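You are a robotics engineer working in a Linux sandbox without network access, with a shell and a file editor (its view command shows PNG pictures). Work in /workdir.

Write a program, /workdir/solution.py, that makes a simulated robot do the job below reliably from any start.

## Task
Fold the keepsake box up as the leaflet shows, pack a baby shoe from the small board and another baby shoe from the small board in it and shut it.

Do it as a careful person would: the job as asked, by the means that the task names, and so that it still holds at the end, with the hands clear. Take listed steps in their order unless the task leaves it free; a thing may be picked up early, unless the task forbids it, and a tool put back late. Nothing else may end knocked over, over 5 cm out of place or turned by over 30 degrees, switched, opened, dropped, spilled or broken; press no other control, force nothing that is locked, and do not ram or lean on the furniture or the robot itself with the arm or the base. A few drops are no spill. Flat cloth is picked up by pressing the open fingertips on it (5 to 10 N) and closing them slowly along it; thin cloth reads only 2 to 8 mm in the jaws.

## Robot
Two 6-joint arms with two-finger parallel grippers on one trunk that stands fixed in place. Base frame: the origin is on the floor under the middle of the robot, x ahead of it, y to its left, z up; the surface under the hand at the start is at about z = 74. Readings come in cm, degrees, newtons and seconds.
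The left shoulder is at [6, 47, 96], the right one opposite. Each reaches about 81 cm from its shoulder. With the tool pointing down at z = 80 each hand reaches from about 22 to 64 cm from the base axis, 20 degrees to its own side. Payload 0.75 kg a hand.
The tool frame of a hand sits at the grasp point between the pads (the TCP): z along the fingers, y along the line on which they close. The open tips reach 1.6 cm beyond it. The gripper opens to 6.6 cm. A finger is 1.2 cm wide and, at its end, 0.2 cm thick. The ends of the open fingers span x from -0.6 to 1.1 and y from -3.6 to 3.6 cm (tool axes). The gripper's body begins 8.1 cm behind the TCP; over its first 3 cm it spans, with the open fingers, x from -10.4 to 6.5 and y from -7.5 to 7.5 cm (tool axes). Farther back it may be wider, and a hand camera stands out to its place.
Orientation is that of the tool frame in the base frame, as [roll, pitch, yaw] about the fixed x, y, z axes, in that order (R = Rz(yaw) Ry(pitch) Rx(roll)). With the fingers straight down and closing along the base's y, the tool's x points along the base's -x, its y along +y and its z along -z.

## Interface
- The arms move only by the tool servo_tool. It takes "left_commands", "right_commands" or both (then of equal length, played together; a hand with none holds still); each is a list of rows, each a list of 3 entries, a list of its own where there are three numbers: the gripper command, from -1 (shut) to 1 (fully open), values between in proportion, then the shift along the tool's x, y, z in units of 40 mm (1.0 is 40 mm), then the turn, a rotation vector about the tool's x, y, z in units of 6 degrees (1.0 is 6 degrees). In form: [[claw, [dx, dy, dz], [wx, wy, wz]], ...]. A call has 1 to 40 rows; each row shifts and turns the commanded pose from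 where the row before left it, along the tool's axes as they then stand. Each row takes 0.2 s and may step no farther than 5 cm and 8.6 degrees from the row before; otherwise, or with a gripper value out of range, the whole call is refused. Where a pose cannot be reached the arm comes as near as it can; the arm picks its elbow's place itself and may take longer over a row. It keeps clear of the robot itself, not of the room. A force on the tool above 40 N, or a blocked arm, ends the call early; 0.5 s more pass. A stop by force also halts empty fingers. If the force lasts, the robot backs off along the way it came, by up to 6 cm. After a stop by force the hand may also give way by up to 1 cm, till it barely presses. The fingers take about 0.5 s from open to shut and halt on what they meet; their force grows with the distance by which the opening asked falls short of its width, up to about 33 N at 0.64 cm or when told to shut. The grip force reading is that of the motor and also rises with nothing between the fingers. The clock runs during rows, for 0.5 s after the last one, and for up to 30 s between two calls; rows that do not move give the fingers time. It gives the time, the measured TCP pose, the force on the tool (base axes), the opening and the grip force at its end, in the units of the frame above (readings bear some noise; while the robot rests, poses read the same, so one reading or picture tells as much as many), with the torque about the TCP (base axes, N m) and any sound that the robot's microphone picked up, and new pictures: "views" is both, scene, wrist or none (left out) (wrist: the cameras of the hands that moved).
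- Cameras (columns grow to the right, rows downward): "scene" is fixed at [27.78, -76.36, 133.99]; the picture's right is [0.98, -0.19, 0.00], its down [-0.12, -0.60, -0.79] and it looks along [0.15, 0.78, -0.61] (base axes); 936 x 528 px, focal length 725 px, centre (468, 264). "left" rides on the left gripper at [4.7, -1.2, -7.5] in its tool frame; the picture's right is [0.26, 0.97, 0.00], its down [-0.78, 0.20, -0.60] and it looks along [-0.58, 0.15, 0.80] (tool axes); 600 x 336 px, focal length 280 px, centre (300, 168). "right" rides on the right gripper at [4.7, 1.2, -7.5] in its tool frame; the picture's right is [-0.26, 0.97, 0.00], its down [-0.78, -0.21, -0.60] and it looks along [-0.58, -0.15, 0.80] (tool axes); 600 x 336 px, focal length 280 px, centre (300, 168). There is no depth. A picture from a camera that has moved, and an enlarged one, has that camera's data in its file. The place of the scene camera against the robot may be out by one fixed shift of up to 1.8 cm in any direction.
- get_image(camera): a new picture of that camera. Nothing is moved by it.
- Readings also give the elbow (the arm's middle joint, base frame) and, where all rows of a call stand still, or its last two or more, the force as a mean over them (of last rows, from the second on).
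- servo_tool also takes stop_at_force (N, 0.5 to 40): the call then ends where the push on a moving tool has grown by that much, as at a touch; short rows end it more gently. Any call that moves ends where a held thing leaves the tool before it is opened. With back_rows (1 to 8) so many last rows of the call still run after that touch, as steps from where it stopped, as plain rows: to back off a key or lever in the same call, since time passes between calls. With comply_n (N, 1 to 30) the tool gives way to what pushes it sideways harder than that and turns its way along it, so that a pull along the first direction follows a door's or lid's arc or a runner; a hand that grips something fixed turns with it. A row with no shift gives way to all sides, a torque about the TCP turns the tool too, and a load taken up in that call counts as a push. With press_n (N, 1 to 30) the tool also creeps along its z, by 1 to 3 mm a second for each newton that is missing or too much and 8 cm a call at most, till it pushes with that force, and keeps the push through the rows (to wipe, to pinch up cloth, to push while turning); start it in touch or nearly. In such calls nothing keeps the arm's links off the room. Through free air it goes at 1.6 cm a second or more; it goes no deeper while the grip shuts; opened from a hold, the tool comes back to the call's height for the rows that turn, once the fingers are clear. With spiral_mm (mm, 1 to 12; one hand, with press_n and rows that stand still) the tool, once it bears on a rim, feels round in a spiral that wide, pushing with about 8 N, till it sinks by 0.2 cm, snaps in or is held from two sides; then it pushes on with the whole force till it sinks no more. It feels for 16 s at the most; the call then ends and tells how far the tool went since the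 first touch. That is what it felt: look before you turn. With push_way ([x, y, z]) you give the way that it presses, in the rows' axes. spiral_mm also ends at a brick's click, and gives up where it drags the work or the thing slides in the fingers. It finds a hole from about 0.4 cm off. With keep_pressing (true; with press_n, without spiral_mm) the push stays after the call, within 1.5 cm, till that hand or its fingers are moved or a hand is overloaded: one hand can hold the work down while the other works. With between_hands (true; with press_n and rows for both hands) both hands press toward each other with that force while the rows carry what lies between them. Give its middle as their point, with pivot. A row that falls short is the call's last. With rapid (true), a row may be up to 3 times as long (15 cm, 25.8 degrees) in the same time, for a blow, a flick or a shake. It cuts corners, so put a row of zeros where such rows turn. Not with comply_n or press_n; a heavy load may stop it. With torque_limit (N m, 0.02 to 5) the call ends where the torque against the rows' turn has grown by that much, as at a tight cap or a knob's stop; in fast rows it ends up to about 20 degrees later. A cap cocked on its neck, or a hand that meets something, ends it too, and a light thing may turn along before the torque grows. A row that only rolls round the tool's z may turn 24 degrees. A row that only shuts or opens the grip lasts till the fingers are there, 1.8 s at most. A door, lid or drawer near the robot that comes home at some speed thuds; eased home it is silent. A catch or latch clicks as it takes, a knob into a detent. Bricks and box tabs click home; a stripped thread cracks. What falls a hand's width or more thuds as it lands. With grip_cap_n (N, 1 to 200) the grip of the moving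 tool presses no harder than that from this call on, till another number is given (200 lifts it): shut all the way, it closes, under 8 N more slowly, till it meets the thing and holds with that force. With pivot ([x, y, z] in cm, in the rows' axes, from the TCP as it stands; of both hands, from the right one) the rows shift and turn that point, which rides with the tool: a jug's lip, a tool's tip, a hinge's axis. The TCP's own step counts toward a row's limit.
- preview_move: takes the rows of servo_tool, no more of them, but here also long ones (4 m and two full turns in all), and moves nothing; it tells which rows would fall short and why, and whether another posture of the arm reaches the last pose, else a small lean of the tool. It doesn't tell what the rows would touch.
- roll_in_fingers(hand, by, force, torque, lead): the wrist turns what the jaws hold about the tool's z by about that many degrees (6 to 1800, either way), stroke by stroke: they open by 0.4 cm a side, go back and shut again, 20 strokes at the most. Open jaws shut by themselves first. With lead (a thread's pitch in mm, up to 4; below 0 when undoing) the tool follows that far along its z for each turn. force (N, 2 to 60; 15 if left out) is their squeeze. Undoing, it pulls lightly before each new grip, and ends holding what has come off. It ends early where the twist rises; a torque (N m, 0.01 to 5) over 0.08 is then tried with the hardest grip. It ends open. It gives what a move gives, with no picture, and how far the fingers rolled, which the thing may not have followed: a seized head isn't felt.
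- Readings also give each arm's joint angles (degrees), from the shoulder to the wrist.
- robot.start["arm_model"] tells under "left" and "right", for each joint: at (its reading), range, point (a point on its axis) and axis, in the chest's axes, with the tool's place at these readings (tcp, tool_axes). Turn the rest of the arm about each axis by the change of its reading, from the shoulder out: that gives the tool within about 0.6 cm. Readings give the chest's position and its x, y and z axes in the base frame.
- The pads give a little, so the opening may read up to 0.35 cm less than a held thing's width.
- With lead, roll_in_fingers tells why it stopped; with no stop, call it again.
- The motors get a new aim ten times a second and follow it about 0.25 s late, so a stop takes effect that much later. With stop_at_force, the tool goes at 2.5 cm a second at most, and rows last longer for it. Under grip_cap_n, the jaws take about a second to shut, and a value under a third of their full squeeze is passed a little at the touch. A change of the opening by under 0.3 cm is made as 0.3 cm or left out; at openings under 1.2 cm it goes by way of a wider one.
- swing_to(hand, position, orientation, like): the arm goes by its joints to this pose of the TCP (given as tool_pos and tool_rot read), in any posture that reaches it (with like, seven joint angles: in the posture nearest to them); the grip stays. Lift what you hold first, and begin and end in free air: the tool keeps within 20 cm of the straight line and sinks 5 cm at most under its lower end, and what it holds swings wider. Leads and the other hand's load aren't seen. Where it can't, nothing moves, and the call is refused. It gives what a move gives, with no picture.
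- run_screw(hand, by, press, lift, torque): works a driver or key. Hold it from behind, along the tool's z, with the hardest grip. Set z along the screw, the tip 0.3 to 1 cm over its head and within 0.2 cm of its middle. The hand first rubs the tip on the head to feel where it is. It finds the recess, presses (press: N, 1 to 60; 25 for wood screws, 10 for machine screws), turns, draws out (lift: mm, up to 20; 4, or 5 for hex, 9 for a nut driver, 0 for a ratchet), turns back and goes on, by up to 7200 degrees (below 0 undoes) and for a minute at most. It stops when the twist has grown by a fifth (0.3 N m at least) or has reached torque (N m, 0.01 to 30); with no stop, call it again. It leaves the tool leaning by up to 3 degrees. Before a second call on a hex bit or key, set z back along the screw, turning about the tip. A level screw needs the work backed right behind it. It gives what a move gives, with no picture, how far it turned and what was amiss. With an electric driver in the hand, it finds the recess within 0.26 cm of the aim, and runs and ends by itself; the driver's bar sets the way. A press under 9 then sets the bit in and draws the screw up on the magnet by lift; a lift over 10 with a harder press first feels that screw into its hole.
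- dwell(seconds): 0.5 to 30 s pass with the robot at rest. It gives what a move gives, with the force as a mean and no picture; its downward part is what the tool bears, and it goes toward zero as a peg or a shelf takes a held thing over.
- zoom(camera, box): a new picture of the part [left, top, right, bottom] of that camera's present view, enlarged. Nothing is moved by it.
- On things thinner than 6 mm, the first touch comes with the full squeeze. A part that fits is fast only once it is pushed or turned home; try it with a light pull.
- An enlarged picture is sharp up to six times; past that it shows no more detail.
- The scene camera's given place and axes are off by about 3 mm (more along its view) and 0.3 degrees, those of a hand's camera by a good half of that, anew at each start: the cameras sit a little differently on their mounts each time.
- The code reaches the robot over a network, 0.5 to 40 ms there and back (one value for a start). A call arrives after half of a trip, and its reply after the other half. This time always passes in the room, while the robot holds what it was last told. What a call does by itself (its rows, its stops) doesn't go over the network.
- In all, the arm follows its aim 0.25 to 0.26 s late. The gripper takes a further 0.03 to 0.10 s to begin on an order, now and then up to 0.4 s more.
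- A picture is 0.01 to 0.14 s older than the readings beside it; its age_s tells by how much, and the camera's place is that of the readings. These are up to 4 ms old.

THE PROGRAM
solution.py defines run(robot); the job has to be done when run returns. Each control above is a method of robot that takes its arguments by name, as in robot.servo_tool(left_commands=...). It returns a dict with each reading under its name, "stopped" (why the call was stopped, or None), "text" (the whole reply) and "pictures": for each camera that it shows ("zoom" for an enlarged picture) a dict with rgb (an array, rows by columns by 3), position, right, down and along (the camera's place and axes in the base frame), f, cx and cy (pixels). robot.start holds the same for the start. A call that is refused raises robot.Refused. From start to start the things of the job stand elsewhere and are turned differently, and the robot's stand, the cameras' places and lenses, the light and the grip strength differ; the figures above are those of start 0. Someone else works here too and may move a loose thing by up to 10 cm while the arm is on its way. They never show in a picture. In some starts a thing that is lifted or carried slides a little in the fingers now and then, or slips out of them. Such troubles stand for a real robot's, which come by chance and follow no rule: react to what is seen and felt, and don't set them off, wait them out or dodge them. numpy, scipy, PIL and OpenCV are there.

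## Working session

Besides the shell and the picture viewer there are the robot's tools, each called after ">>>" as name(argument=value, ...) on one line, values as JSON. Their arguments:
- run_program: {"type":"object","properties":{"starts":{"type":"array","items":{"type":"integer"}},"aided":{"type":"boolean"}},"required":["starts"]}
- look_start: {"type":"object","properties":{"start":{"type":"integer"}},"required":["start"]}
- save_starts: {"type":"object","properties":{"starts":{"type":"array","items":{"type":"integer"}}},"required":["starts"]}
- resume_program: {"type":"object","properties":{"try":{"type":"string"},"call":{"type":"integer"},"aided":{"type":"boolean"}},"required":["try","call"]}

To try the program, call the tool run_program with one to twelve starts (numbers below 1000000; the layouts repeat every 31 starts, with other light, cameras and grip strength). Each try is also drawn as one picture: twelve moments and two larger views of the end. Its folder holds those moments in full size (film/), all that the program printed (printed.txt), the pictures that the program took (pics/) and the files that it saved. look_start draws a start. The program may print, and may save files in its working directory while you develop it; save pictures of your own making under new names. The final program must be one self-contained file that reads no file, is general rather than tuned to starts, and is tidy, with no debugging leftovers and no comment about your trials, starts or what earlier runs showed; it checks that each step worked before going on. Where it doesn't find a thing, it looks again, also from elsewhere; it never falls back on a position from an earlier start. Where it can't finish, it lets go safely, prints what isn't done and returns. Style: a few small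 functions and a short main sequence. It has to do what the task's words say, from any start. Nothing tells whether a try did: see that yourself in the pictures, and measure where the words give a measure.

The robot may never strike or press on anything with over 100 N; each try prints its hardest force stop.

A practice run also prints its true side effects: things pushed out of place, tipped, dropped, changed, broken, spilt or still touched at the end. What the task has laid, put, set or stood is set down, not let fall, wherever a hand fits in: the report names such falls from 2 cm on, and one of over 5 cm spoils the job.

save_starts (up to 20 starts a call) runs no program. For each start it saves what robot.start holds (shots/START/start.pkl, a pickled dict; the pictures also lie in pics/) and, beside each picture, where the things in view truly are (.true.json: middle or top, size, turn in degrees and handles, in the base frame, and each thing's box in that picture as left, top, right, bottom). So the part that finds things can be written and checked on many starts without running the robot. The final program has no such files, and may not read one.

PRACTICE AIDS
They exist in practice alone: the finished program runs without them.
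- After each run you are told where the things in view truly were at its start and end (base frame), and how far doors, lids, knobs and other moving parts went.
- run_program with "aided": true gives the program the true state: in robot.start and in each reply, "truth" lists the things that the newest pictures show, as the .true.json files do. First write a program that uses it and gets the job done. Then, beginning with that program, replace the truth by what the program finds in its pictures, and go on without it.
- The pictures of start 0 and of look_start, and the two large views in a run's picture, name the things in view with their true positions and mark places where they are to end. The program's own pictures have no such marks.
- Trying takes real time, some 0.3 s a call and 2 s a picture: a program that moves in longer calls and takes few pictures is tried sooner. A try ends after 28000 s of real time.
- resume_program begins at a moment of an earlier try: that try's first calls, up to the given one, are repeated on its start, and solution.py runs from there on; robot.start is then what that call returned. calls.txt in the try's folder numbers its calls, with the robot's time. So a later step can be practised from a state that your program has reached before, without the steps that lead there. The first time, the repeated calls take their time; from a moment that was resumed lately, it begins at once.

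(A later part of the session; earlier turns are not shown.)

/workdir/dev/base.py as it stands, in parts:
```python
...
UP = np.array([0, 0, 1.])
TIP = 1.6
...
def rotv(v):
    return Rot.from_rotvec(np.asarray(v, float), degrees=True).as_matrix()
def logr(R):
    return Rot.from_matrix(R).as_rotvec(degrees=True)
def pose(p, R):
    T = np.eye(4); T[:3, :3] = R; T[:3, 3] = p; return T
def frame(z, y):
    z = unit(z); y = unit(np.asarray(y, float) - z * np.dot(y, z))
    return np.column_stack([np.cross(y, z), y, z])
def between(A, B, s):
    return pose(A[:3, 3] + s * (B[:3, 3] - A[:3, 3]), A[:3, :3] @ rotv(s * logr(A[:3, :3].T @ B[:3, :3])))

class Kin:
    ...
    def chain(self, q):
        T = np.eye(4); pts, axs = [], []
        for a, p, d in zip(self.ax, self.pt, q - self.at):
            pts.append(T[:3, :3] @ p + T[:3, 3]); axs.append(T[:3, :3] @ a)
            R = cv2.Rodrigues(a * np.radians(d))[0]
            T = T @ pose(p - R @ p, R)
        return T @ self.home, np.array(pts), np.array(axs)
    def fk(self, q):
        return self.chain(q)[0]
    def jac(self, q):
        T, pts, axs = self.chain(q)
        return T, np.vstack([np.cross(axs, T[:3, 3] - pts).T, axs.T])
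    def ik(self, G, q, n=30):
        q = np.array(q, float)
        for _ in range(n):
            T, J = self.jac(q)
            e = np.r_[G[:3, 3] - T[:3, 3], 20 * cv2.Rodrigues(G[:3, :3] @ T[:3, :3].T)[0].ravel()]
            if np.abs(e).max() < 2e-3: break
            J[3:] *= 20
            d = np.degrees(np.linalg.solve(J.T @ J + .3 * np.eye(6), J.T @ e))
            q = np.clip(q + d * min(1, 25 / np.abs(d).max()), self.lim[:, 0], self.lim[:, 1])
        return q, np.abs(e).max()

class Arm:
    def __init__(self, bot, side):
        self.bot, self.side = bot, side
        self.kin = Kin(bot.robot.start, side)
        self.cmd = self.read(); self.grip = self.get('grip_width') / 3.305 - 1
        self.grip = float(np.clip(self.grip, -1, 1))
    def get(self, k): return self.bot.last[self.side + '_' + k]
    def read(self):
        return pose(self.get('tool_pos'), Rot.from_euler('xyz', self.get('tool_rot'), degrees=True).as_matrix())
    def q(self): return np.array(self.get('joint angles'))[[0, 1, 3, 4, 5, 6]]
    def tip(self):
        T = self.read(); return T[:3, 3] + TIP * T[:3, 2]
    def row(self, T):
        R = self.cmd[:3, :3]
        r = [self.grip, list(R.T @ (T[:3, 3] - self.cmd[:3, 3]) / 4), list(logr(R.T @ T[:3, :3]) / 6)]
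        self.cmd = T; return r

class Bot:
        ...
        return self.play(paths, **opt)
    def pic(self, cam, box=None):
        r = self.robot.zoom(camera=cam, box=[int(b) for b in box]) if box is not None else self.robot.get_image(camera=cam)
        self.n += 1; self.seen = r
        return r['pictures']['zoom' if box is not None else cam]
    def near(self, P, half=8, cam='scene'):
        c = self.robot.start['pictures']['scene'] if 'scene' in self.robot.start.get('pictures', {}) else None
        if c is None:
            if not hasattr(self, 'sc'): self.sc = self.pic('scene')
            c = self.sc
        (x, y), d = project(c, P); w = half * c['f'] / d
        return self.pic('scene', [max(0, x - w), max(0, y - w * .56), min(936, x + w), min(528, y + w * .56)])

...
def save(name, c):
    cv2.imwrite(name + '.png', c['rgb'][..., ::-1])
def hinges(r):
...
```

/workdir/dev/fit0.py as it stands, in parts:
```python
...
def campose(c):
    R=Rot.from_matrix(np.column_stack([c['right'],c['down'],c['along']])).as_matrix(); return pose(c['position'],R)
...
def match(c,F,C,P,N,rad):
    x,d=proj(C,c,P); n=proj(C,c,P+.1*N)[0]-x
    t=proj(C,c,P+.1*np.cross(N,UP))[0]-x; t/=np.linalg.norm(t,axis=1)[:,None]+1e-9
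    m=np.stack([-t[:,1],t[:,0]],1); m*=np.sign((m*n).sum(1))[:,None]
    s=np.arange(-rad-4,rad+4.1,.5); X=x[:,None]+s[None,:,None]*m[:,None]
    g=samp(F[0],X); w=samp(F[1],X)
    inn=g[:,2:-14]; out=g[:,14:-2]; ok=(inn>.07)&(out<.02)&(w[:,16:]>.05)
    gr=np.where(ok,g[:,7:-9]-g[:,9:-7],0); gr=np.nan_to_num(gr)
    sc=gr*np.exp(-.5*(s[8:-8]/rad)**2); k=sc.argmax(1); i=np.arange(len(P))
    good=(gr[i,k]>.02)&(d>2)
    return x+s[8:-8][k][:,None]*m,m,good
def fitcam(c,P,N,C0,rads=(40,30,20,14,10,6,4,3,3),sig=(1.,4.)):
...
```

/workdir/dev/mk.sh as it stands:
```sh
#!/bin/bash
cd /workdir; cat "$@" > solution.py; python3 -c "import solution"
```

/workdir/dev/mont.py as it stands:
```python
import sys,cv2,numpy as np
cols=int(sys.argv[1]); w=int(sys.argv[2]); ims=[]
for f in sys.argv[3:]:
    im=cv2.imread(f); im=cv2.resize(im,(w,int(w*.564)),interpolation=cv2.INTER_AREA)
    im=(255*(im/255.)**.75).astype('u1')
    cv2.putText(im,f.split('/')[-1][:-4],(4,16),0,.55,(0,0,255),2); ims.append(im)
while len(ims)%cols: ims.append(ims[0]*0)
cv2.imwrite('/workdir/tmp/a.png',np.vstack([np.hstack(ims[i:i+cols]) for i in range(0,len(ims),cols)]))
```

View /workdir/tmp/a.png

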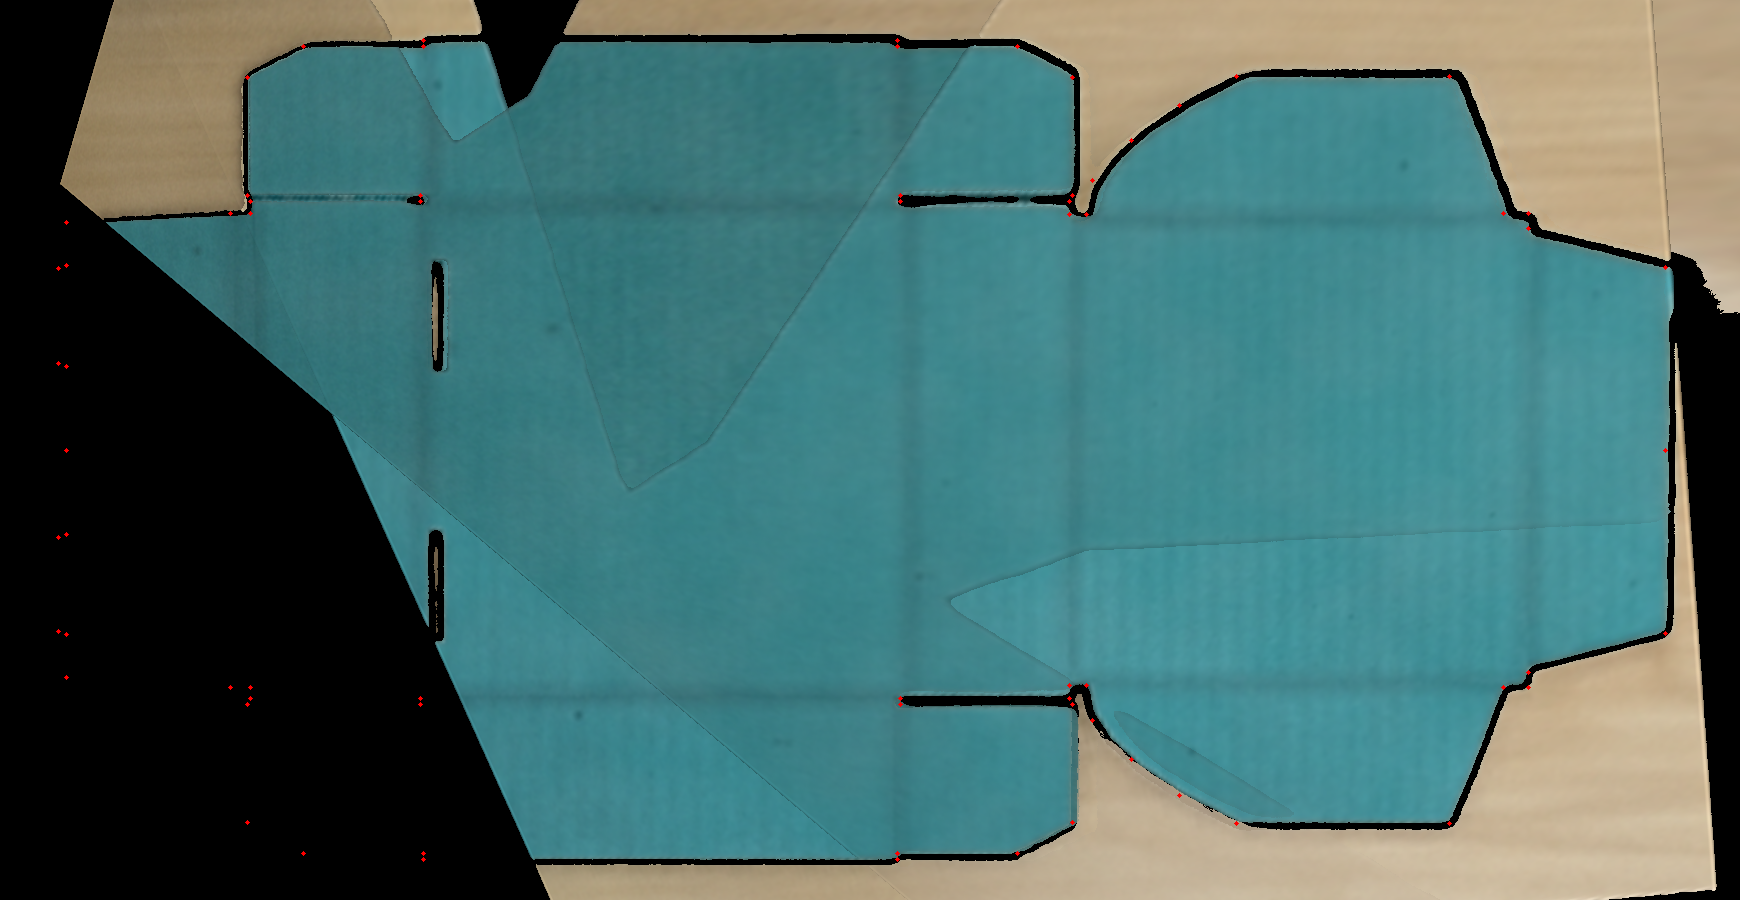

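```bash
cd /workdir; python3 - <<'E'
s=open('dev/fit0.py').read()
s=s.replace("return x+s[8:-8][k][:,None]*m,m,good","""kk=np.clip(k[:,None]+np.arange(-3,4),0,gr.shape[1]-1); G=np.nan_to_num(g[:,7:-9]-g[:,9:-7]); ww=np.maximum(G[i[:,None],kk],0)+1e-9
    return x+((s[8:-8][kk]*ww).sum(1)/ww.sum(1))[:,None]*m,m,good""")
open('dev/fit0.py','w').write(s)
E
python3 dev/fit0.py >/dev/null; cat > dev/fit1.py <<'E'
import sys; sys.path.insert(0,'/workdir/dev')
from fit0 import *
from scipy.optimize import least_squares
import glob
def grav(K,q):
    T,pts,axs=K.chain(q); g=np.array([0,0,-9.81])
    m=[(1,.8,(pts[1]+pts[2])/2),(2,.35,(pts[2]+pts[3])/2),(3,.4,(pts[3]+pts[4])/2),(4,.12,(pts[4]+pts[5])/2),(5,.7,T[:3,3]-10*T[:3,2]-T[:3,0])]
    return np.array([sum(mm*np.dot(axs[j],np.cross((p-pts[j])/100,g)) for k,mm,p in m if k>=j) for j in range(6)])
for f in sorted(glob.glob('runs/006*/e.pkl')):
  D=pickle.load(open(f,'rb'))
  for side in ('left','right'):
    K=Kin(D['start'],side); ps=[p for p in D['pics'] if p['side']==side and p['ok']]
    for p in ps:
        p['qm']=K.ik(p['T'],p['q'])[0]; p['g']=grav(K,p['qm']); p['M']=np.linalg.inv(p['T'])@campose(p['c']); p['Ls']=np.linalg.cholesky(p['H']-np.diag([1]*3+[1/16]*3)+1e-4*np.eye(6)).T
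    c0=np.array(D['box']['centre'])
    for name,use in (('off',[0]),('off+mount',[0,1]),('off+mount+grav',[0,1,2]),('off+mount+base',[0,1,3]),('all',[0,1,2,3]),('off+mount+sign',[0,1,4])):
        def errs(x):
            out=[]
            for p in ps:
                C=K.fk(p['qm']+x[:6]+x[12:18]*p['g']+x[24:30]*np.tanh(p['g']*30))@p['M']@pose(x[6:9],rotv(x[9:12]))
                C=pose(x[18:21],np.eye(3))@pose(c0,rotv(x[21:24]))@pose(-c0,np.eye(3))@C
                out.append(np.r_[C[:3,3]-p['C'][:3,3],logr(C[:3,:3]@p['C'][:3,:3].T)])
            return np.array(out)
        sg=np.r_[[5]*6,[.3,.3,.3,.4,.4,.4],[3]*6,[.5,.5,.5,1,1,1],[2]*6].astype(float)
        for k in range(5):
            if k not in use: sg[k*6:k*6+6]=1e-3
        if 3 not in use: sg[18:20]=.04; sg[23]=.3
        def res(x):
            return np.r_[np.concatenate([p['Ls']@e for p,e in zip(ps,errs(x))]),x/sg]
        s=least_squares(res,np.zeros(30),loss='soft_l1',x_scale=sg); e=errs(s.x)
        print(f[5:16],side,name,round(s.cost),'med err',np.median(abs(e),0),'|',*[s.x[k*6:k*6+6] for k in use])
E
python3 dev/fit1.py
```

```text
006_start0/ left off 239 med err [0.16 0.21 0.12 0.16 0.23 0.13] | [ 1.12  0.13 -0.29 -2.43 -1.04  0.11]
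006_start0/ left off+mount 45 med err [0.11 0.25 0.08 0.14 0.27 0.12] | [ 1.27  0.15 -0.12 -2.45 -1.14 -0.21] [ 0.25  0.13  0.04 -0.03  0.09  0.02]
006_start0/ left off+mount+grav 43 med err [0.13 0.24 0.07 0.15 0.26 0.1 ] | [ 1.27 -0.05  0.17 -2.44 -1.19 -0.2 ] [0.25 0.14 0.06 0.01 0.08 0.02] [ 0.    0.02 -0.07 -0.03  0.25 -0.72]
006_start0/ left off+mount+base 43 med err [0.11 0.24 0.08 0.13 0.26 0.1 ] | [ 1.26  0.31 -0.2  -2.46 -1.12 -0.22] [0.24 0.19 0.01 0.05 0.09 0.03] [-0.01  0.    0.09 -0.2  -0.04 -0.01]
006_start0/ left all 41 med err [0.14 0.21 0.08 0.13 0.28 0.12] | [ 1.26 -0.39  0.28 -2.45 -1.07 -0.2 ] [ 0.25  0.24 -0.05  0.08  0.08  0.01] [-0.    0.03 -0.09 -0.24  0.04  0.01] [-0.02  0.02 -0.35  0.03  0.06 -0.02]
006_start0/ left off+mount+sign 44 med err [0.12 0.24 0.08 0.14 0.26 0.1 ] | [ 1.27  0.15 -0.12 -2.45 -1.16 -0.21] [ 0.25  0.14  0.03 -0.03  0.08  0.03] [-0.    0.02 -0.02 -0.02  0.02 -0.05]
006_start0/ right off 112 med err [0.17 0.23 0.07 0.27 0.26 0.06] | [-0.81 -0.44  0.24  1.7   0.83 -2.8 ]
006_start0/ right off+mount 32 med err [0.1  0.12 0.09 0.21 0.23 0.06] | [-0.8  -0.15 -0.03  1.72  0.93 -2.71] [-0.01 -0.13 -0.27 -0.17  0.11  0.04]
006_start0/ right off+mount+grav 26 med err [0.12 0.12 0.1  0.22 0.23 0.07] | [-0.82 -0.3   0.17  1.75  0.88 -2.69] [ 0.   -0.09 -0.3  -0.14  0.09  0.03] [-0.    0.02 -0.03 -0.12 -0.14 -0.49]
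006_start0/ right off+mount+base 25 med err [0.09 0.12 0.09 0.23 0.23 0.08] | [-0.83  0.14 -0.04  1.75  0.82 -2.66] [-0.   -0.15 -0.24 -0.15  0.1   0.05] [ 0.01  0.06  0.3   0.08 -0.16 -0.16]
006_start0/ right all 23 med err [0.09 0.13 0.09 0.22 0.19 0.07] | [-0.85 -0.28  0.23  1.77  0.86 -2.69] [-0.   -0.13 -0.28 -0.16  0.1   0.05] [ 0.    0.02 -0.03  0.01 -0.07 -0.59] [ 0.04  0.11  0.1   0.02 -0.13 -0.16]
006_start0/ right off+mount+sign 29 med err [0.12 0.12 0.1  0.2  0.24 0.06] | [-0.81 -0.09 -0.04  1.74  0.93 -2.71] [-0.01 -0.1  -0.3  -0.16  0.09  0.03] [ 0.   -0.01 -0.01 -0.02 -0.03 -0.04]
006_start4/ left off 103 med err [0.1  0.17 0.18 0.35 0.19 0.19] | [ 1.36  0.38  0.05 -5.87 -0.02  0.01]
006_start4/ left off+mount 88 med err [0.12 0.22 0.13 0.2  0.16 0.24] | [ 1.46  0.36  0.01 -5.87 -0.04 -0.1 ] [ 0.09  0.12  0.1   0.25 -0.03 -0.04]
006_start4/ left off+mount+grav 83 med err [0.13 0.21 0.1  0.18 0.18 0.18] | [ 1.49  0.41  0.2  -5.86 -0.04 -0.02] [ 0.06  0.15  0.08  0.3   0.01 -0.01] [-0.    0.01 -0.09 -0.15  0.22  4.13]
006_start4/ left off+mount+base 57 med err [0.14 0.22 0.09 0.12 0.24 0.17] | [ 1.65 -0.01  0.24 -5.76 -0.03  0.08] [ 0.05 -0.03  0.09  0.04 -0.02 -0.02] [ 0.27 -0.33 -0.17  0.51 -0.21 -0.12]
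006_start4/ left all 54 med err [0.12 0.21 0.08 0.12 0.22 0.16] | [ 1.65 -0.64  0.84 -5.74 -0.08  0.09] [ 0.03 -0.04  0.13  0.07  0.01  0.  ] [-0.    0.03 -0.1  -0.04  0.24  2.89] [ 0.3  -0.34 -0.36  0.61 -0.08 -0.17]
006_start4/ left off+mount+sign 84 med err [0.12 0.21 0.12 0.2  0.2  0.19] | [ 1.47  0.31 -0.03 -5.87 -0.05 -0.06] [ 0.07  0.11  0.1   0.28 -0.01 -0.02] [-0.    0.05 -0.   -0.01  0.04  0.19]
006_start4/ right off 86 med err [0.24 0.21 0.22 0.47 0.36 0.31] | [ 0.07  0.6  -0.88 -1.45  2.16  4.42]
006_start4/ right off+mount 48 med err [0.24 0.17 0.16 0.34 0.38 0.27] | [ 0.17  0.43 -0.9  -1.46  2.19  4.45] [ 0.04 -0.16  0.17 -0.06  0.03  0.03]
006_start4/ right off+mount+grav 42 med err [0.23 0.18 0.15 0.35 0.36 0.26] | [ 0.18  0.5  -1.25 -1.48  2.2   4.42] [ 0.04 -0.21  0.22 -0.09  0.04  0.04] [ 0.   -0.02  0.1   0.15  0.04 -0.64]
006_start4/ right off+mount+base 29 med err [0.2  0.19 0.16 0.39 0.22 0.23] | [ 0.34 -0.2  -0.76 -1.53  2.29  4.44] [ 0.04 -0.2   0.18 -0.11  0.05  0.06] [ 0.18  0.22 -0.5  -0.26  0.42  0.01]
006_start4/ right all 27 med err [0.19 0.18 0.16 0.37 0.21 0.23] | [ 0.33 -0.25 -1.02 -1.52  2.25  4.4 ] [ 0.03 -0.18  0.16 -0.1   0.04  0.05] [ 0.   -0.    0.1  -0.04 -0.11  0.05] [ 0.19  0.24 -0.53 -0.27  0.43  0.01]
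006_start4/ right off+mount+sign 47 med err [0.24 0.18 0.16 0.37 0.37 0.27] | [ 0.15  0.32 -0.75 -1.47  2.2   4.43] [ 0.05 -0.18  0.2  -0.07  0.02  0.03] [-0.    0.05 -0.12  0.03  0.03  0.  ]
```

```bash
cd /workdir; cat > tmp/fr.py <<'E'
import sys; sys.path.insert(0,'dev')
from base import *
from scipy.optimize import least_squares
for f,side,n in (('runs/006_start0/d.pkl','right',12),('runs/006_start0/d.pkl','left',32),('runs/006_start4/d.pkl','left',32),('runs/006_start4/d.pkl','right',32)):
    D=pickle.load(open(f,'rb')); K=Kin(D['start'],side)
    L=[l for l in D['log'] if l['side']==side][:n]
    paths=[]
    for a,b in zip(L[:-1],L[1:]):
        A,B=K.fk(a['qc']),K.fk(b['qc']); q=a['qc']; P=[]
        for s in np.linspace(0,1,12)[1:]:
            q=K.ik(between(A,B,s),q)[0]; P.append(q)
        paths.append((np.array(P),)+K.jac(q))
    def sim(x):
        out=[]
        for (P,T,J),a,b in zip(paths,L[:-1],L[1:]):
            out_=None
            def dq(T,J): return np.degrees(np.linalg.solve(J,np.r_[x[6:9]+np.cross(np.radians(x[9:12]),T[:3,3]-[35,0,90]),np.radians(x[9:12])]))
            d1=dq(T,J); d0=dq(*K.jac(a['qc'])); q=a['qm'].copy()
            for i,qc in enumerate(P):
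                qc=qc+d0+(d1-d0)*(i+1)/len(P)+x[12:18]
                q=np.clip(q,qc-x[:6],qc+x[:6])
            out.append(q-b['qm'])
        return np.array(out)
    s=least_squares(lambda x:np.r_[sim(x).ravel(),x[12:18]*.5,x[6:12]*.01],np.r_[[.3]*6,np.zeros(12)],loss='soft_l1',f_scale=.1)
    print(side,'delta',s.x[:6],'E',s.x[6:12],'bias',s.x[12:],'rms',sim(s.x).std(0))
E
python3 tmp/fr.py
```

```text
right delta [0.14 0.57 0.33 0.24 0.17 0.42] E [ 0.33  0.27  0.85  1.09 -0.96 -0.02] bias [-0.    0.47  0.66  0.22  0.14 -0.09] rms [0.48 1.88 3.7  1.22 1.94 0.14]
left delta [0.13 0.66 0.44 0.12 0.21 0.3 ] E [ 0.39 -0.06  0.17 -0.06 -0.97  0.24] bias [-0.    0.42  0.73  0.01  0.24 -0.22] rms [0.15 0.21 0.31 0.19 0.26 0.25]
left delta [0.2  0.71 0.55 0.2  0.16 0.47] E [ 0.24 -0.05  0.29  0.16 -0.65 -0.1 ] bias [-0.    0.67  0.48 -0.04  0.08  0.05] rms [0.12 0.2  0.21 0.33 0.22 0.4 ]
right delta [0.17 0.6  0.37 0.16 0.07 0.24] E [ 0.15  0.23  0.43  0.53 -0.15 -0.27] bias [-0.    0.42  0.3  -0.1   0.28 -0.04] rms [0.11 0.23 0.34 0.2  0.26 0.22]
```

```bash
cd /workdir; python3 - <<'E'
s=open('dev/base.py').read()
a=s.index('class Arm:'); b=s.index('    def pic(self')
new='''LAG = np.array([.2, .65, .45, .2, .2, .4])
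TABLE = 74.0

class Arm:
    def __init__(self, bot, side):
        self.bot, self.side = bot, side
        self.sign = 1 if side == 'left' else -1
        self.kin = Kin(bot.robot.start, side)
        self.off = np.zeros(6)
        self.width = self.get('grip_width')
        if self.width < .8: self.width = 0
        self.way = np.zeros(6)
        self.sync()
    def get(self, k): return self.bot.last[self.side + '_' + k]
    def read(self):
        return pose(self.get('tool_pos'), Rot.from_euler('xyz', self.get('tool_rot'), degrees=True).as_matrix())
    def q(self):
        q = np.array(self.get('joint angles'))[[0, 1, 3, 4, 5, 6]]
        T, J = self.kin.jac(q); e = np.array(self.get('tool_pos')) - T[:3, 3]; J = J[:3]
        return q + np.degrees(J.T @ np.linalg.solve(J @ J.T + 10 * np.eye(3), e))
    def true(self): return self.kin.fk(self.q() + self.off)
    def goal(self): return self.kin.fk(self.aim + self.off)
    def tip(self, finger=0):
        return (self.true() @ [.3, finger * self.get('grip_width') / 2, TIP, 1])[:3]
    def at(self, p, R, finger=0):
        return pose(np.asarray(p, float) - R @ [.3, finger * self.width / 2, TIP], R)
    def sync(self):
        self.aim = self.q()
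    def row(self, G):
        q, miss = self.kin.ik(G, self.aim + self.off)
        if miss > .05: print('MISS', self.side, round(miss, 2), G[:3, 3], q)
        q -= self.off
        A = self.kin.fk(self.aim + LAG * self.way)
        self.way = np.clip(self.way + (q - self.aim) / .06, -1, 1); self.aim = q
        D = np.linalg.inv(A) @ self.kin.fk(q + LAG * self.way)
        return [self.width / 3.305 - 1 if self.width < 6.6 else 1, list(D[:3, 3] / 4), list(logr(D[:3, :3]) / 6)]

class Bot:
    def __init__(self, robot):
        self.robot = robot; self.last = robot.start; self.n = 0
        self.L, self.R = Arm(self, 'left'), Arm(self, 'right')
    def play(self, paths, free=True, **opt):
        n = max(len(p) for p in paths.values())
        for i in range(0, n, 40):
            a = {arm.side + '_commands': [arm.row(p[min(j, len(p) - 1)]) for j in range(i, min(n, i + 40))] for arm, p in paths.items()}
            self.last = self.robot.servo_tool(**a, **opt); self.n += 1
            if self.last['stopped']:
                print('STOP', self.n, self.last['stopped'])
                for arm in paths: arm.sync()
                break
        if free:
            for arm in paths: arm.sync()
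        return self.last
    def go(self, goals, step=2.5, turn=5, **opt):
        paths = {}
        for arm, way in goals.items():
            A, out = arm.goal(), []
            for B in (way if isinstance(way, list) else [way]):
                n = int(max(np.linalg.norm(B[:3, 3] - A[:3, 3]) / step, np.linalg.norm(logr(A[:3, :3].T @ B[:3, :3])) / turn)) + 1
                out += [between(A, B, (i + 1) / n) for i in range(n)]; A = B
            paths[arm] = out
        return self.play(paths, **opt)
    def shift(self, arm, d, **opt):
        return self.go({arm: pose(d, np.eye(3)) @ arm.goal()}, **opt)
'''
s=s[:a]+new+s[b:]
s+='''
def brief(r):
    h = hinges(r)
    return ' '.join(f"{''.join(w[0] for w in k.split())}={v:.0f}" for k, v in h.items() if k != 'box' and abs(v) > .5) + ' ' + str(h.get('box'))
def boxframe(r):
    t = [t for t in r['truth'] if t['name'] == 'keepsake box'][0]
    return pose([*t['centre'][:2], TABLE], rotv([0, 0, t['yaw'] + 180]))
def tf(T, p): return T[:3, :3] @ np.asarray(p, float) + T[:3, 3]
OFF0 = {'left': [1.27,0.15,-0.12,-2.45,-1.14,-0.21], 'right': [-0.8,-0.15,-0.03,1.72,0.93,-2.71]}
'''
open('dev/base.py','w').write(s)
E
cat > dev/e3.py <<'E'
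def touch(b, arm, p, R, finger=0, force=5):
    b.go({arm: arm.at(p + [0,0,2.5], R, finger)})
    b.go({arm: arm.at(p + [0,0,.8], R, finger)}, step=.7)
    b.go({arm: arm.at(p + [0,0,.35], R, finger)}, step=.3)
    f0 = arm.get('ft_force')[2]
    for i in range(12):
        b.shift(arm, [0,0,-.15], free=False)
        lag = arm.true()[2,3]-arm.goal()[2,3]
        if arm.get('ft_force')[2]-f0 > force: break
    print('touch', arm.side, i, arm.tip(finger)-p, 'lag', round(lag,2), arm.get('ft_force'))
def run(robot):
    b=Bot(robot); L,R=b.L,b.R
    L.off=np.array(OFF0['left']); R.off=np.array(OFF0['right'])
    B=boxframe(robot.start); u,v=B[:3,0],B[:3,1]
    b.go({R:R.at(tf(B,[-15,-8,12]),frame(-UP,[0,1,0]))})
    L.width=0
    RL=frame(-UP-.5*v+.1*u,u)
    b.go({L:L.at(tf(B,[-2,5,10]),RL)})
    touch(b,L,tf(B,[-2,5,.3]),RL,force=8)
    for k,(w,th) in enumerate([(4,10),(4,40),(0,40),(0,10)]):
        R.width=w
        Rr=frame(-UP+np.tan(np.radians(th))*u,u); fg=-1
        p=tf(B,[-14.8,-5,0])
        b.go({R:R.at(p+5*UP,Rr,fg)})
        touch(b,R,p,Rr,fg,force=3)
        def log(t): print(k,t,tf(np.linalg.inv(B),R.tip(fg)),R.get('ft_force'),brief(b.last))
        for i in range(6):
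            b.shift(R,.3*u,free=False); log('in')
        save(f'a{k}',b.pic('right')); save(f'b{k}',b.near(p,9))
        for i in range(6):
            b.shift(R,.4*UP+.04*i*u,free=False); log('up')
        save(f'c{k}',b.near(p,9))
        b.shift(R,-3*u+1*UP); log('out')
        B=boxframe(b.last)
E
dev/mk.sh dev/base.py dev/e3.py
```

```text
(no output)
```

>>> run_program(starts=[0], aided=true)

```text
start 0: the program crashed; ended at 33 s after 37 calls; force stops 0; side effects: keepsake is still touched; picture: runs/007_start0/film.png
truly, at the start (base frame, cm): keepsake box middle [41.0, -1.6, 74.1], turned -171.0 degrees; baby shoe middle [44.2, 27.9, 76.2], turned -68.0 degrees; keepsake box inside top [41.0, -1.8, 74.3], turned -171.0 degrees; baby shoe middle [30.9, 23.5, 76.2], turned -73.0 degrees; keepsake box right side middle [30.2, -3.4, 74.1], turned to -0.0 degrees (shut 90.0, open 0.0); keepsake box right back ear middle [32.0, -14.0, 74.1], turned to 0.0 degrees (shut 90.0, open 0.0); keepsake box back wall middle [42.8, -12.4, 74.1], turned to -0.0 degrees (shut 90.0, open 0.0); keepsake box right front ear middle [28.5, 7.2, 74.1], turned to -0.0 degrees (shut 90.0, open 0.0); keepsake box right lid wing middle [34.9, -24.6, 74.1], turned to 0.0 degrees (shut 90.0, open 0.0); keepsake box lid middle [44.5, -22.6, 74.1], turned to 0.0 degrees (shut 90.0, open 0.0); keepsake box front wall middle [39.2, 9.2, 74.1], turned to -0.0 degrees (shut 90.0, open 0.0); keepsake box left side middle [51.8, 0.2, 74.1], turned to -0.0 degrees (shut 90.0, open 0.0); keepsake box left back ear middle [53.5, -10.4, 74.1], turned to 0.0 degrees (shut 90.0, open 0.0); keepsake box wall top middle [38.7, 12.2, 74.1], turned to -0.0 degrees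 (shut 90.0, open 0.0); small board middle [37.5, 25.8, 74.2], turned -71.0 degrees; keepsake box inner wall middle [38.2, 15.2, 74.1], turned to -0.0 degrees (shut 90.0, open 0.0)
truly, at the end (base frame, cm): keepsake box middle [41.5, -2.3, 74.1], turned -171.0 degrees; baby shoe middle [44.2, 27.9, 76.2], turned -68.0 degrees; keepsake box inside top [41.5, -2.4, 74.3], turned -171.0 degrees; baby shoe middle [30.9, 23.5, 76.2], turned -73.0 degrees; keepsake box front wall middle [39.7, 8.5, 74.1], turned to 0.0 degrees (shut 90.0, open 0.0); keepsake box right side middle [30.7, -4.1, 74.2], turned to 1.2 degrees (shut 90.0, open 0.0); keepsake box right back ear middle [32.5, -14.7, 74.2], turned to 0.0 degrees (shut 90.0, open 0.0); keepsake box wall top middle [39.1, 11.5, 74.2], turned to -0.0 degrees (shut 90.0, open 0.0); keepsake box inner wall middle [38.6, 14.6, 74.2], turned to -0.0 degrees (shut 90.0, open 0.0); keepsake box left front ear middle [50.4, 10.1, 74.2], turned to 0.0 degrees (shut 90.0, open 0.0); keepsake box left side middle [52.2, -0.5, 74.2], turned to 0.0 degrees (shut 90.0, open 0.0); keepsake box back wall middle [43.3, -13.1, 74.1], turned to 0.0 degrees (shut 90.0, open 0.0); keepsake box right lid wing middle [35.3, -25.3, 74.2], turned to 0.0 degrees (shut 90.0, open 0.0); keepsake box left back ear middle [54.0, -11.1, 74.2], turned to 0.0 degrees (shut 90.0, open 0.0); keepsake box lid middle [45.0, -23.3, 74.2], turned to -0.0 degrees (shut 90.0, open 0.0); small board middle [37.5, 25.8, 74.2], turned -71.0 degrees
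truly, parts that move: keepsake box right side turns from 90 (shut) to 0 (open) degrees: -0 at the start, -0 to 1.2 on the way, 1.2 at the end; keepsake box right back ear turns from 90 (shut) to 0 (open) degrees: 0 at the start, 0 to 0 on the way, 0 at the end; keepsake box back wall turns from 90 (shut) to 0 (open) degrees: -0 at the start, -0 to -0 on the way, 0 at the end; keepsake box right front ear turns from 90 (shut) to 0 (open) degrees: -0 at the start, -0 to -0 on the way, 0 at the end; keepsake box right lid wing turns from 90 (shut) to 0 (open) degrees: 0 at the start, 0 to 0 on the way, 0 at the end; keepsake box lid turns from 90 (shut) to 0 (open) degrees: 0 at the start, 0 to 0 on the way, -0 at the end; keepsake box front wall turns from 90 (shut) to 0 (open) degrees: -0 at the start, -0 to -0 on the way, 0 at the end; keepsake box left side turns from 90 (shut) to 0 (open) degrees: -0 at the start, -0 to -0 on the way, 0 at the end
touch left 8 [ 0.55 -0.59  0.26] lag 1.29 [-3.5, 5.5, 11.1]
touch right 1 [-0.12 -0.09  0.13] lag 0.04 [0.0, 0.2, 5.2]
0 in [-14.82  -5.06   0.1 ] [-2.3, -1.8, 1.9]  ([41.4, -2.2, 74.1], -171.0, 0)
0 in [-14.6   -4.99   0.12] [-3.2, -2.8, 2.0]  ([41.4, -2.2, 74.1], -171.0, 0)
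0 in [-14.21  -4.96   0.13] [-1.7, -2.2, 1.7]  ([41.4, -2.2, 74.1], -171.0, 0)
0 in [-13.94  -4.89   0.13] [-2.1, -2.0, 1.7]  ([41.4, -2.2, 74.1], -171.0, 0)
0 in [-13.68  -4.87   0.13] [-3.3, -3.1, 2.4]  ([41.4, -2.2, 74.1], -171.0, 0)
0 in [-13.5   -4.81   0.12] [-2.7, -2.6, 2.0]  ([41.4, -2.2, 74.1], -171.0, 0)
0 up [-13.34  -4.83   0.24] [0.0, 0.9, -2.8] rs=1 ([41.4, -2.3, 74.1], -171.0, 0)
0 up [-13.15  -4.86   0.79] [0.4, -0.1, -1.9] rs=1 ([41.5, -2.3, 74.1], -171.0, 0)
0 up [-13.07  -4.91   1.15] [-0.3, 0.7, -2.6] rs=1 ([41.5, -2.3, 74.1], -171.0, 0)
0 up [-12.93  -5.01   1.41] [-0.3, -0.4, -2.1] rs=1 ([41.5, -2.3, 74.1], -171.0, 0)
0 up [-12.77  -4.95   1.86] [-0.6, 0.3, -1.3] rs=1 ([41.5, -2.3, 74.1], -171.0, 0)
0 up [-12.58  -4.91   2.28] [-0.2, 0.1, -1.3] rs=1 ([41.5, -2.3, 74.1], -171.0, 0)
0 out [-15.62  -5.02   3.19] [1.5, 2.9, -1.0] rs=1 ([41.5, -2.3, 74.1], -171.0, 0)
MISS right 0.13 [28.14 -9.35 80.13] [ 68.24  26.12 110.28 -33.82  36.43 175.  ]
MISS right 2.87 [28.16 -9.45 80.48] [ 69.9   25.52 112.23 -42.27  36.06 175.  ]
MISS right 5.4 [28.17 -9.56 80.82] [ 71.57  25.16 114.02 -50.7   36.53 175.  ]
MISS right 7.56 [28.19 -9.67 81.17] [ 73.22  25.06 115.65 -58.73  37.82 175.  ]
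MISS right 9.24 [28.21 -9.77 81.51] [ 74.83  25.22 117.11 -66.06  39.84 175.  ]
Traceback (most recent call last):
  File "solution.py", line 174, in run
    b.go({R:R.at(p+5*UP,Rr,fg)})
    ~~~~^^^^^^^^^^^^^^^^^^^^^^^^
  File "solution.py", line 112, in go
    return self.play(paths, **opt)
           ~~~~~~~~~^^^^^^^^^^^^^^
  File "solution.py", line 96, in play
    self.last = self.robot.servo_tool(**a, **opt); self.n += 1
                ~~~~~~~~~~~~~~~~~~~~~^^^^^^^^^^^^
Refused: row 4 steps farther than a row can; nothing moved
```

```bash
cd /workdir; d=$(ls -d runs/* | tail -1); head -45 $d/printed.txt; python3 dev/mont.py 3 600 $d/{a,b,c}0.png $d/{a,b,c}1.png $d/{a,b,c}2.png $d/{a,b,c}3.png
```

```text
touch left 8 [ 0.55 -0.59  0.26] lag 1.29 [-3.5, 5.5, 11.1]
touch right 1 [-0.12 -0.09  0.13] lag 0.04 [0.0, 0.2, 5.2]
0 in [-14.82  -5.06   0.1 ] [-2.3, -1.8, 1.9]  ([41.4, -2.2, 74.1], -171.0, 0)
0 in [-14.6   -4.99   0.12] [-3.2, -2.8, 2.0]  ([41.4, -2.2, 74.1], -171.0, 0)
0 in [-14.21  -4.96   0.13] [-1.7, -2.2, 1.7]  ([41.4, -2.2, 74.1], -171.0, 0)
0 in [-13.94  -4.89   0.13] [-2.1, -2.0, 1.7]  ([41.4, -2.2, 74.1], -171.0, 0)
0 in [-13.68  -4.87   0.13] [-3.3, -3.1, 2.4]  ([41.4, -2.2, 74.1], -171.0, 0)
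0 in [-13.5   -4.81   0.12] [-2.7, -2.6, 2.0]  ([41.4, -2.2, 74.1], -171.0, 0)
0 up [-13.34  -4.83   0.24] [0.0, 0.9, -2.8] rs=1 ([41.4, -2.3, 74.1], -171.0, 0)
0 up [-13.15  -4.86   0.79] [0.4, -0.1, -1.9] rs=1 ([41.5, -2.3, 74.1], -171.0, 0)
0 up [-13.07  -4.91   1.15] [-0.3, 0.7, -2.6] rs=1 ([41.5, -2.3, 74.1], -171.0, 0)
0 up [-12.93  -5.01   1.41] [-0.3, -0.4, -2.1] rs=1 ([41.5, -2.3, 74.1], -171.0, 0)
0 up [-12.77  -4.95   1.86] [-0.6, 0.3, -1.3] rs=1 ([41.5, -2.3, 74.1], -171.0, 0)
0 up [-12.58  -4.91   2.28] [-0.2, 0.1, -1.3] rs=1 ([41.5, -2.3, 74.1], -171.0, 0)
0 out [-15.62  -5.02   3.19] [1.5, 2.9, -1.0] rs=1 ([41.5, -2.3, 74.1], -171.0, 0)
MISS right 0.13 [28.14 -9.35 80.13] [ 68.24  26.12 110.28 -33.82  36.43 175.  ]
MISS right 2.87 [28.16 -9.45 80.48] [ 69.9   25.52 112.23 -42.27  36.06 175.  ]
MISS right 5.4 [28.17 -9.56 80.82] [ 71.57  25.16 114.02 -50.7   36.53 175.  ]
MISS right 7.56 [28.19 -9.67 81.17] [ 73.22  25.06 115.65 -58.73  37.82 175.  ]
MISS right 9.24 [28.21 -9.77 81.51] [ 74.83  25.22 117.11 -66.06  39.84 175.  ]
Traceback (most recent call last):
  File "solution.py", line 174, in run
    b.go({R:R.at(p+5*UP,Rr,fg)})
    ~~~~^^^^^^^^^^^^^^^^^^^^^^^^
  File "solution.py", line 112, in go
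    return self.play(paths, **opt)
           ~~~~~~~~~^^^^^^^^^^^^^^
  File "solution.py", line 96, in play
    self.last = self.robot.servo_tool(**a, **opt); self.n += 1
                ~~~~~~~~~~~~~~~~~~~~~^^^^^^^^^^^^
Refused: row 4 steps farther than a row can; nothing moved[ WARN:0@0.045] global loadsave.cpp:275 findDecoder imread_('runs/007_start0/a1.png'): can't open/read file: check file path/integrity
Traceback (most recent call last):
  File "/workdir/dev/mont.py", line 4, in <module>
    im=cv2.imread(f); im=cv2.resize(im,(w,int(w*.564)),interpolation=cv2.INTER_AREA)
                         ~~~~~~~~~~^^^^^^^^^^^^^^^^^^^^^^^^^^^^^^^^^^^^^^^^^^^^^^^^^
cv2.error: OpenCV(4.12.0) /io/opencv/modules/imgproc/src/resize.cpp:4208: error: (-215:Assertion failed) !ssize.empty() in function 'resize'
```

View /workdir/tmp/a.png

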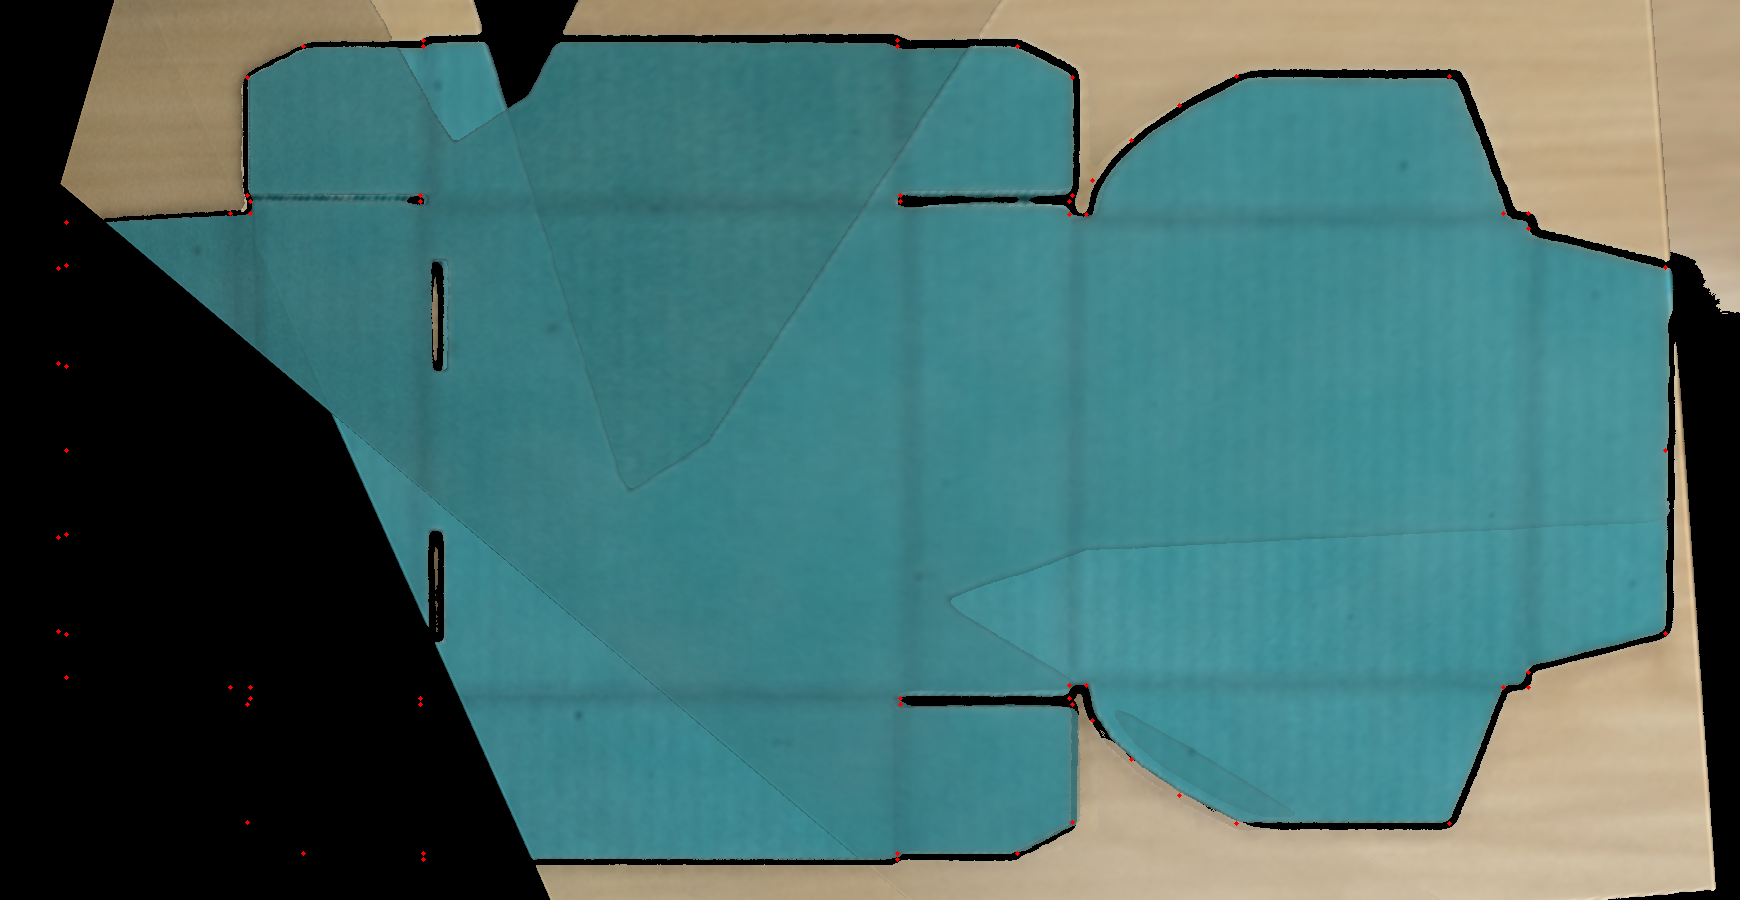

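```bash
cd /workdir; python3 - <<'E'
s=open('dev/base.py').read()
s=s.replace('''    def shift(self''','''    def swing(self, goals, **opt):
        paths = {}
        for arm, G in goals.items():
            q0 = arm.aim + arm.off; q1 = arm.kin.solve(G)
            S = np.linspace(0, 1, 41); Ts = [arm.kin.fk(q0 + s * (q1 - q0)) for s in S]
            cost = np.cumsum([0] + [max(np.linalg.norm(b[:3, 3] - a[:3, 3]) / 3, np.linalg.norm(logr(a[:3, :3].T @ b[:3, :3])) / 5.5, np.abs(q1 - q0).max() / 40 / 8) for a, b in zip(Ts, Ts[1:])])
            paths[arm] = [arm.kin.fk(q0 + s * (q1 - q0)) for s in np.interp(np.linspace(0, cost[-1], int(cost[-1]) + 2)[1:], cost, S)]
        return self.play(paths, **opt)
    def shift(self''')
s=s.replace('''    def ik(self, G''','''    def solve(self, G):
        """Joint angles with the elbow up and the wrist bent down."""
        d = G[:3, 3] - 20 * G[:3, 2] - self.pt[1]; s = -self.ax[0][2]; az = np.degrees(np.arctan2(d[1], d[0]))
        spin = logr(frame(G[:3, 2], np.cross(UP, d)).T @ G[:3, :3])[2]
        best = min((self.ik(G, [-s * az, 25, 80, r, 60, np.clip(k * spin, -170, 170)], 40) for r in (0,) for k in (1, -1)), key=lambda r: (r[1] > .05, r[0][4] < 0, abs(r[0][3])))
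        if best[1] > .05: print('UNSOLVED', best)
        return best[0]
    def ik(self, G''')
open('dev/base.py','w').write(s)
s=open('dev/mont.py').read()
s=s.replace("for f in sys.argv[3:]:","import os\nfor f in [f for f in sys.argv[3:] if os.path.exists(f)]:")
open('dev/mont.py','w').write(s)
E
cat > dev/e4.py <<'E'
def run(robot):
    b=Bot(robot); L,R=b.L,b.R
    L.off=np.array(OFF0['left']); R.off=np.array(OFF0['right'])
    log=[]
    for arm,p,z,y in [(R,[30,-38],[0,0,-1],[0,1,0]),(R,[45,-42],[.5,0,-1],[0,1,0]),(R,[45,-42],[0,-.5,-1],[0,1,0]),(R,[56,-38],[-.1,.4,-1],[0,1,0]),(R,[42,-42],[-.4,.1,-1],[1,1,0]),
                      (L,[50,42],[.5,0,-1],[0,1,0]),(L,[50,42],[0,.4,-1],[0,1,0]),(L,[58,40],[0,0,-1],[0,1,0])]:
        arm.width=0; Rm=frame(z,y); p=np.r_[p,74.]
        b.swing({arm:arm.at(p+12*UP,Rm)})
        b.go({arm:arm.at(p+2*UP,Rm)}); b.go({arm:arm.at(p+.7*UP,Rm)},step=.5)
        seq=[]
        def rec():
            b.play({arm:[arm.goal()]*3},free=False)
            seq.append(dict(qc=arm.aim+LAG*arm.way,q=arm.q(),F=arm.get('mean force'),M=arm.get('wrist_torque'),tip=arm.tip(),way=arm.way.copy()))
        for i in range(12):
            rec()
            if seq[-1]['F'][2]>16: break
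            b.shift(arm,[0,0,-.25],free=False)
        for d in ([.4,0,0],[-.8,0,0],[.4,.4,0],[0,-.8,0]):
            b.shift(arm,d,free=False); rec()
        log.append((arm.side,seq))
        b.shift(arm,[0,0,12])
    pickle.dump(dict(log=log,start={k:v for k,v in robot.start.items() if k!='pictures'}),open('k.pkl','wb'))
E
dev/mk.sh dev/base.py dev/e4.py
```

```text
(no output)
```

>>> run_program(starts=[0])

```text
start 0: the program ran to its end; ended at 201 s after 188 calls; force stops 0; side effects: none; picture: runs/008_start0/film.png
truly, at the start (base frame, cm): keepsake box middle [41.0, -1.6, 74.1], turned -171.0 degrees; baby shoe middle [44.2, 27.9, 76.2], turned -68.0 degrees; keepsake box inside top [41.0, -1.8, 74.3], turned -171.0 degrees; baby shoe middle [30.9, 23.5, 76.2], turned -73.0 degrees; keepsake box right side middle [30.2, -3.4, 74.1], turned to -0.0 degrees (shut 90.0, open 0.0); keepsake box right back ear middle [32.0, -14.0, 74.1], turned to 0.0 degrees (shut 90.0, open 0.0); keepsake box back wall middle [42.8, -12.4, 74.1], turned to -0.0 degrees (shut 90.0, open 0.0); keepsake box right front ear middle [28.5, 7.2, 74.1], turned to -0.0 degrees (shut 90.0, open 0.0); keepsake box right lid wing middle [34.9, -24.6, 74.1], turned to 0.0 degrees (shut 90.0, open 0.0); keepsake box lid middle [44.5, -22.6, 74.1], turned to 0.0 degrees (shut 90.0, open 0.0); keepsake box front wall middle [39.2, 9.2, 74.1], turned to -0.0 degrees (shut 90.0, open 0.0); keepsake box left side middle [51.8, 0.2, 74.1], turned to -0.0 degrees (shut 90.0, open 0.0); keepsake box left back ear middle [53.5, -10.4, 74.1], turned to 0.0 degrees (shut 90.0, open 0.0); keepsake box wall top middle [38.7, 12.2, 74.1], turned to -0.0 degrees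 (shut 90.0, open 0.0); small board middle [37.5, 25.8, 74.2], turned -71.0 degrees; keepsake box inner wall middle [38.2, 15.2, 74.1], turned to -0.0 degrees (shut 90.0, open 0.0)
truly, at the end (base frame, cm): keepsake box middle [41.0, -1.6, 74.1], turned -171.0 degrees; baby shoe middle [44.2, 27.9, 76.2], turned -68.0 degrees; keepsake box inside top [41.0, -1.8, 74.3], turned -171.0 degrees; keepsake box lid flap middle [46.1, -32.4, 74.1], turned to 0.0 degrees (shut 90.0, open 0.0); keepsake box right lid wing middle [34.9, -24.6, 74.1], turned to 0.0 degrees (shut 90.0, open 0.0); keepsake box lid middle [44.5, -22.6, 74.1], turned to 0.0 degrees (shut 90.0, open 0.0); keepsake box left lid wing middle [54.2, -21.3, 74.1], turned to 0.0 degrees (shut 90.0, open 0.0); small board middle [37.5, 25.8, 74.2], turned -71.0 degrees; keepsake box left front ear middle [50.0, 10.8, 74.1], turned to -0.0 degrees (shut 90.0, open 0.0); keepsake box back wall middle [42.8, -12.4, 74.1], turned to -0.0 degrees (shut 90.0, open 0.0); keepsake box inner wall middle [38.2, 15.2, 74.1], turned to -0.0 degrees (shut 90.0, open 0.0); keepsake box right back ear middle [32.0, -14.0, 74.1], turned to 0.0 degrees (shut 90.0, open 0.0); keepsake box wall top middle [38.7, 12.2, 74.1], turned to -0.0 degrees (shut 90.0, open 0.0); keepsake box left back ear middle [53.5, -10.4, 74.1], turned to 0.0 degrees (shut 90.0, open 0.0); keepsake box front wall middle [39.2, 9.2, 74.1], turned to -0.0 degrees (shut 90.0, open 0.0); keepsake box left side middle [51.8, 0.2, 74.1], turned to -0.0 degrees (shut 90.0, open 0.0)
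truly, parts that move: keepsake box right side turns from 90 (shut) to 0 (open) degrees: -0 at the start, -0 to -0 on the way, -0 at the end; keepsake box right back ear turns from 90 (shut) to 0 (open) degrees: 0 at the start, 0 to 0 on the way, 0 at the end; keepsake box back wall turns from 90 (shut) to 0 (open) degrees: -0 at the start, -0 to -0 on the way, -0 at the end; keepsake box right front ear turns from 90 (shut) to 0 (open) degrees: -0 at the start, -0 to -0 on the way, -0 at the end; keepsake box right lid wing turns from 90 (shut) to 0 (open) degrees: 0 at the start, 0 to 0 on the way, 0 at the end; keepsake box lid turns from 90 (shut) to 0 (open) degrees: 0 at the start, 0 to 0 on the way, 0 at the end; keepsake box front wall turns from 90 (shut) to 0 (open) degrees: -0 at the start, -0 to -0 on the way, -0 at the end; keepsake box left side turns from 90 (shut) to 0 (open) degrees: -0 at the start, -0 to -0 on the way, -0 at the end
```

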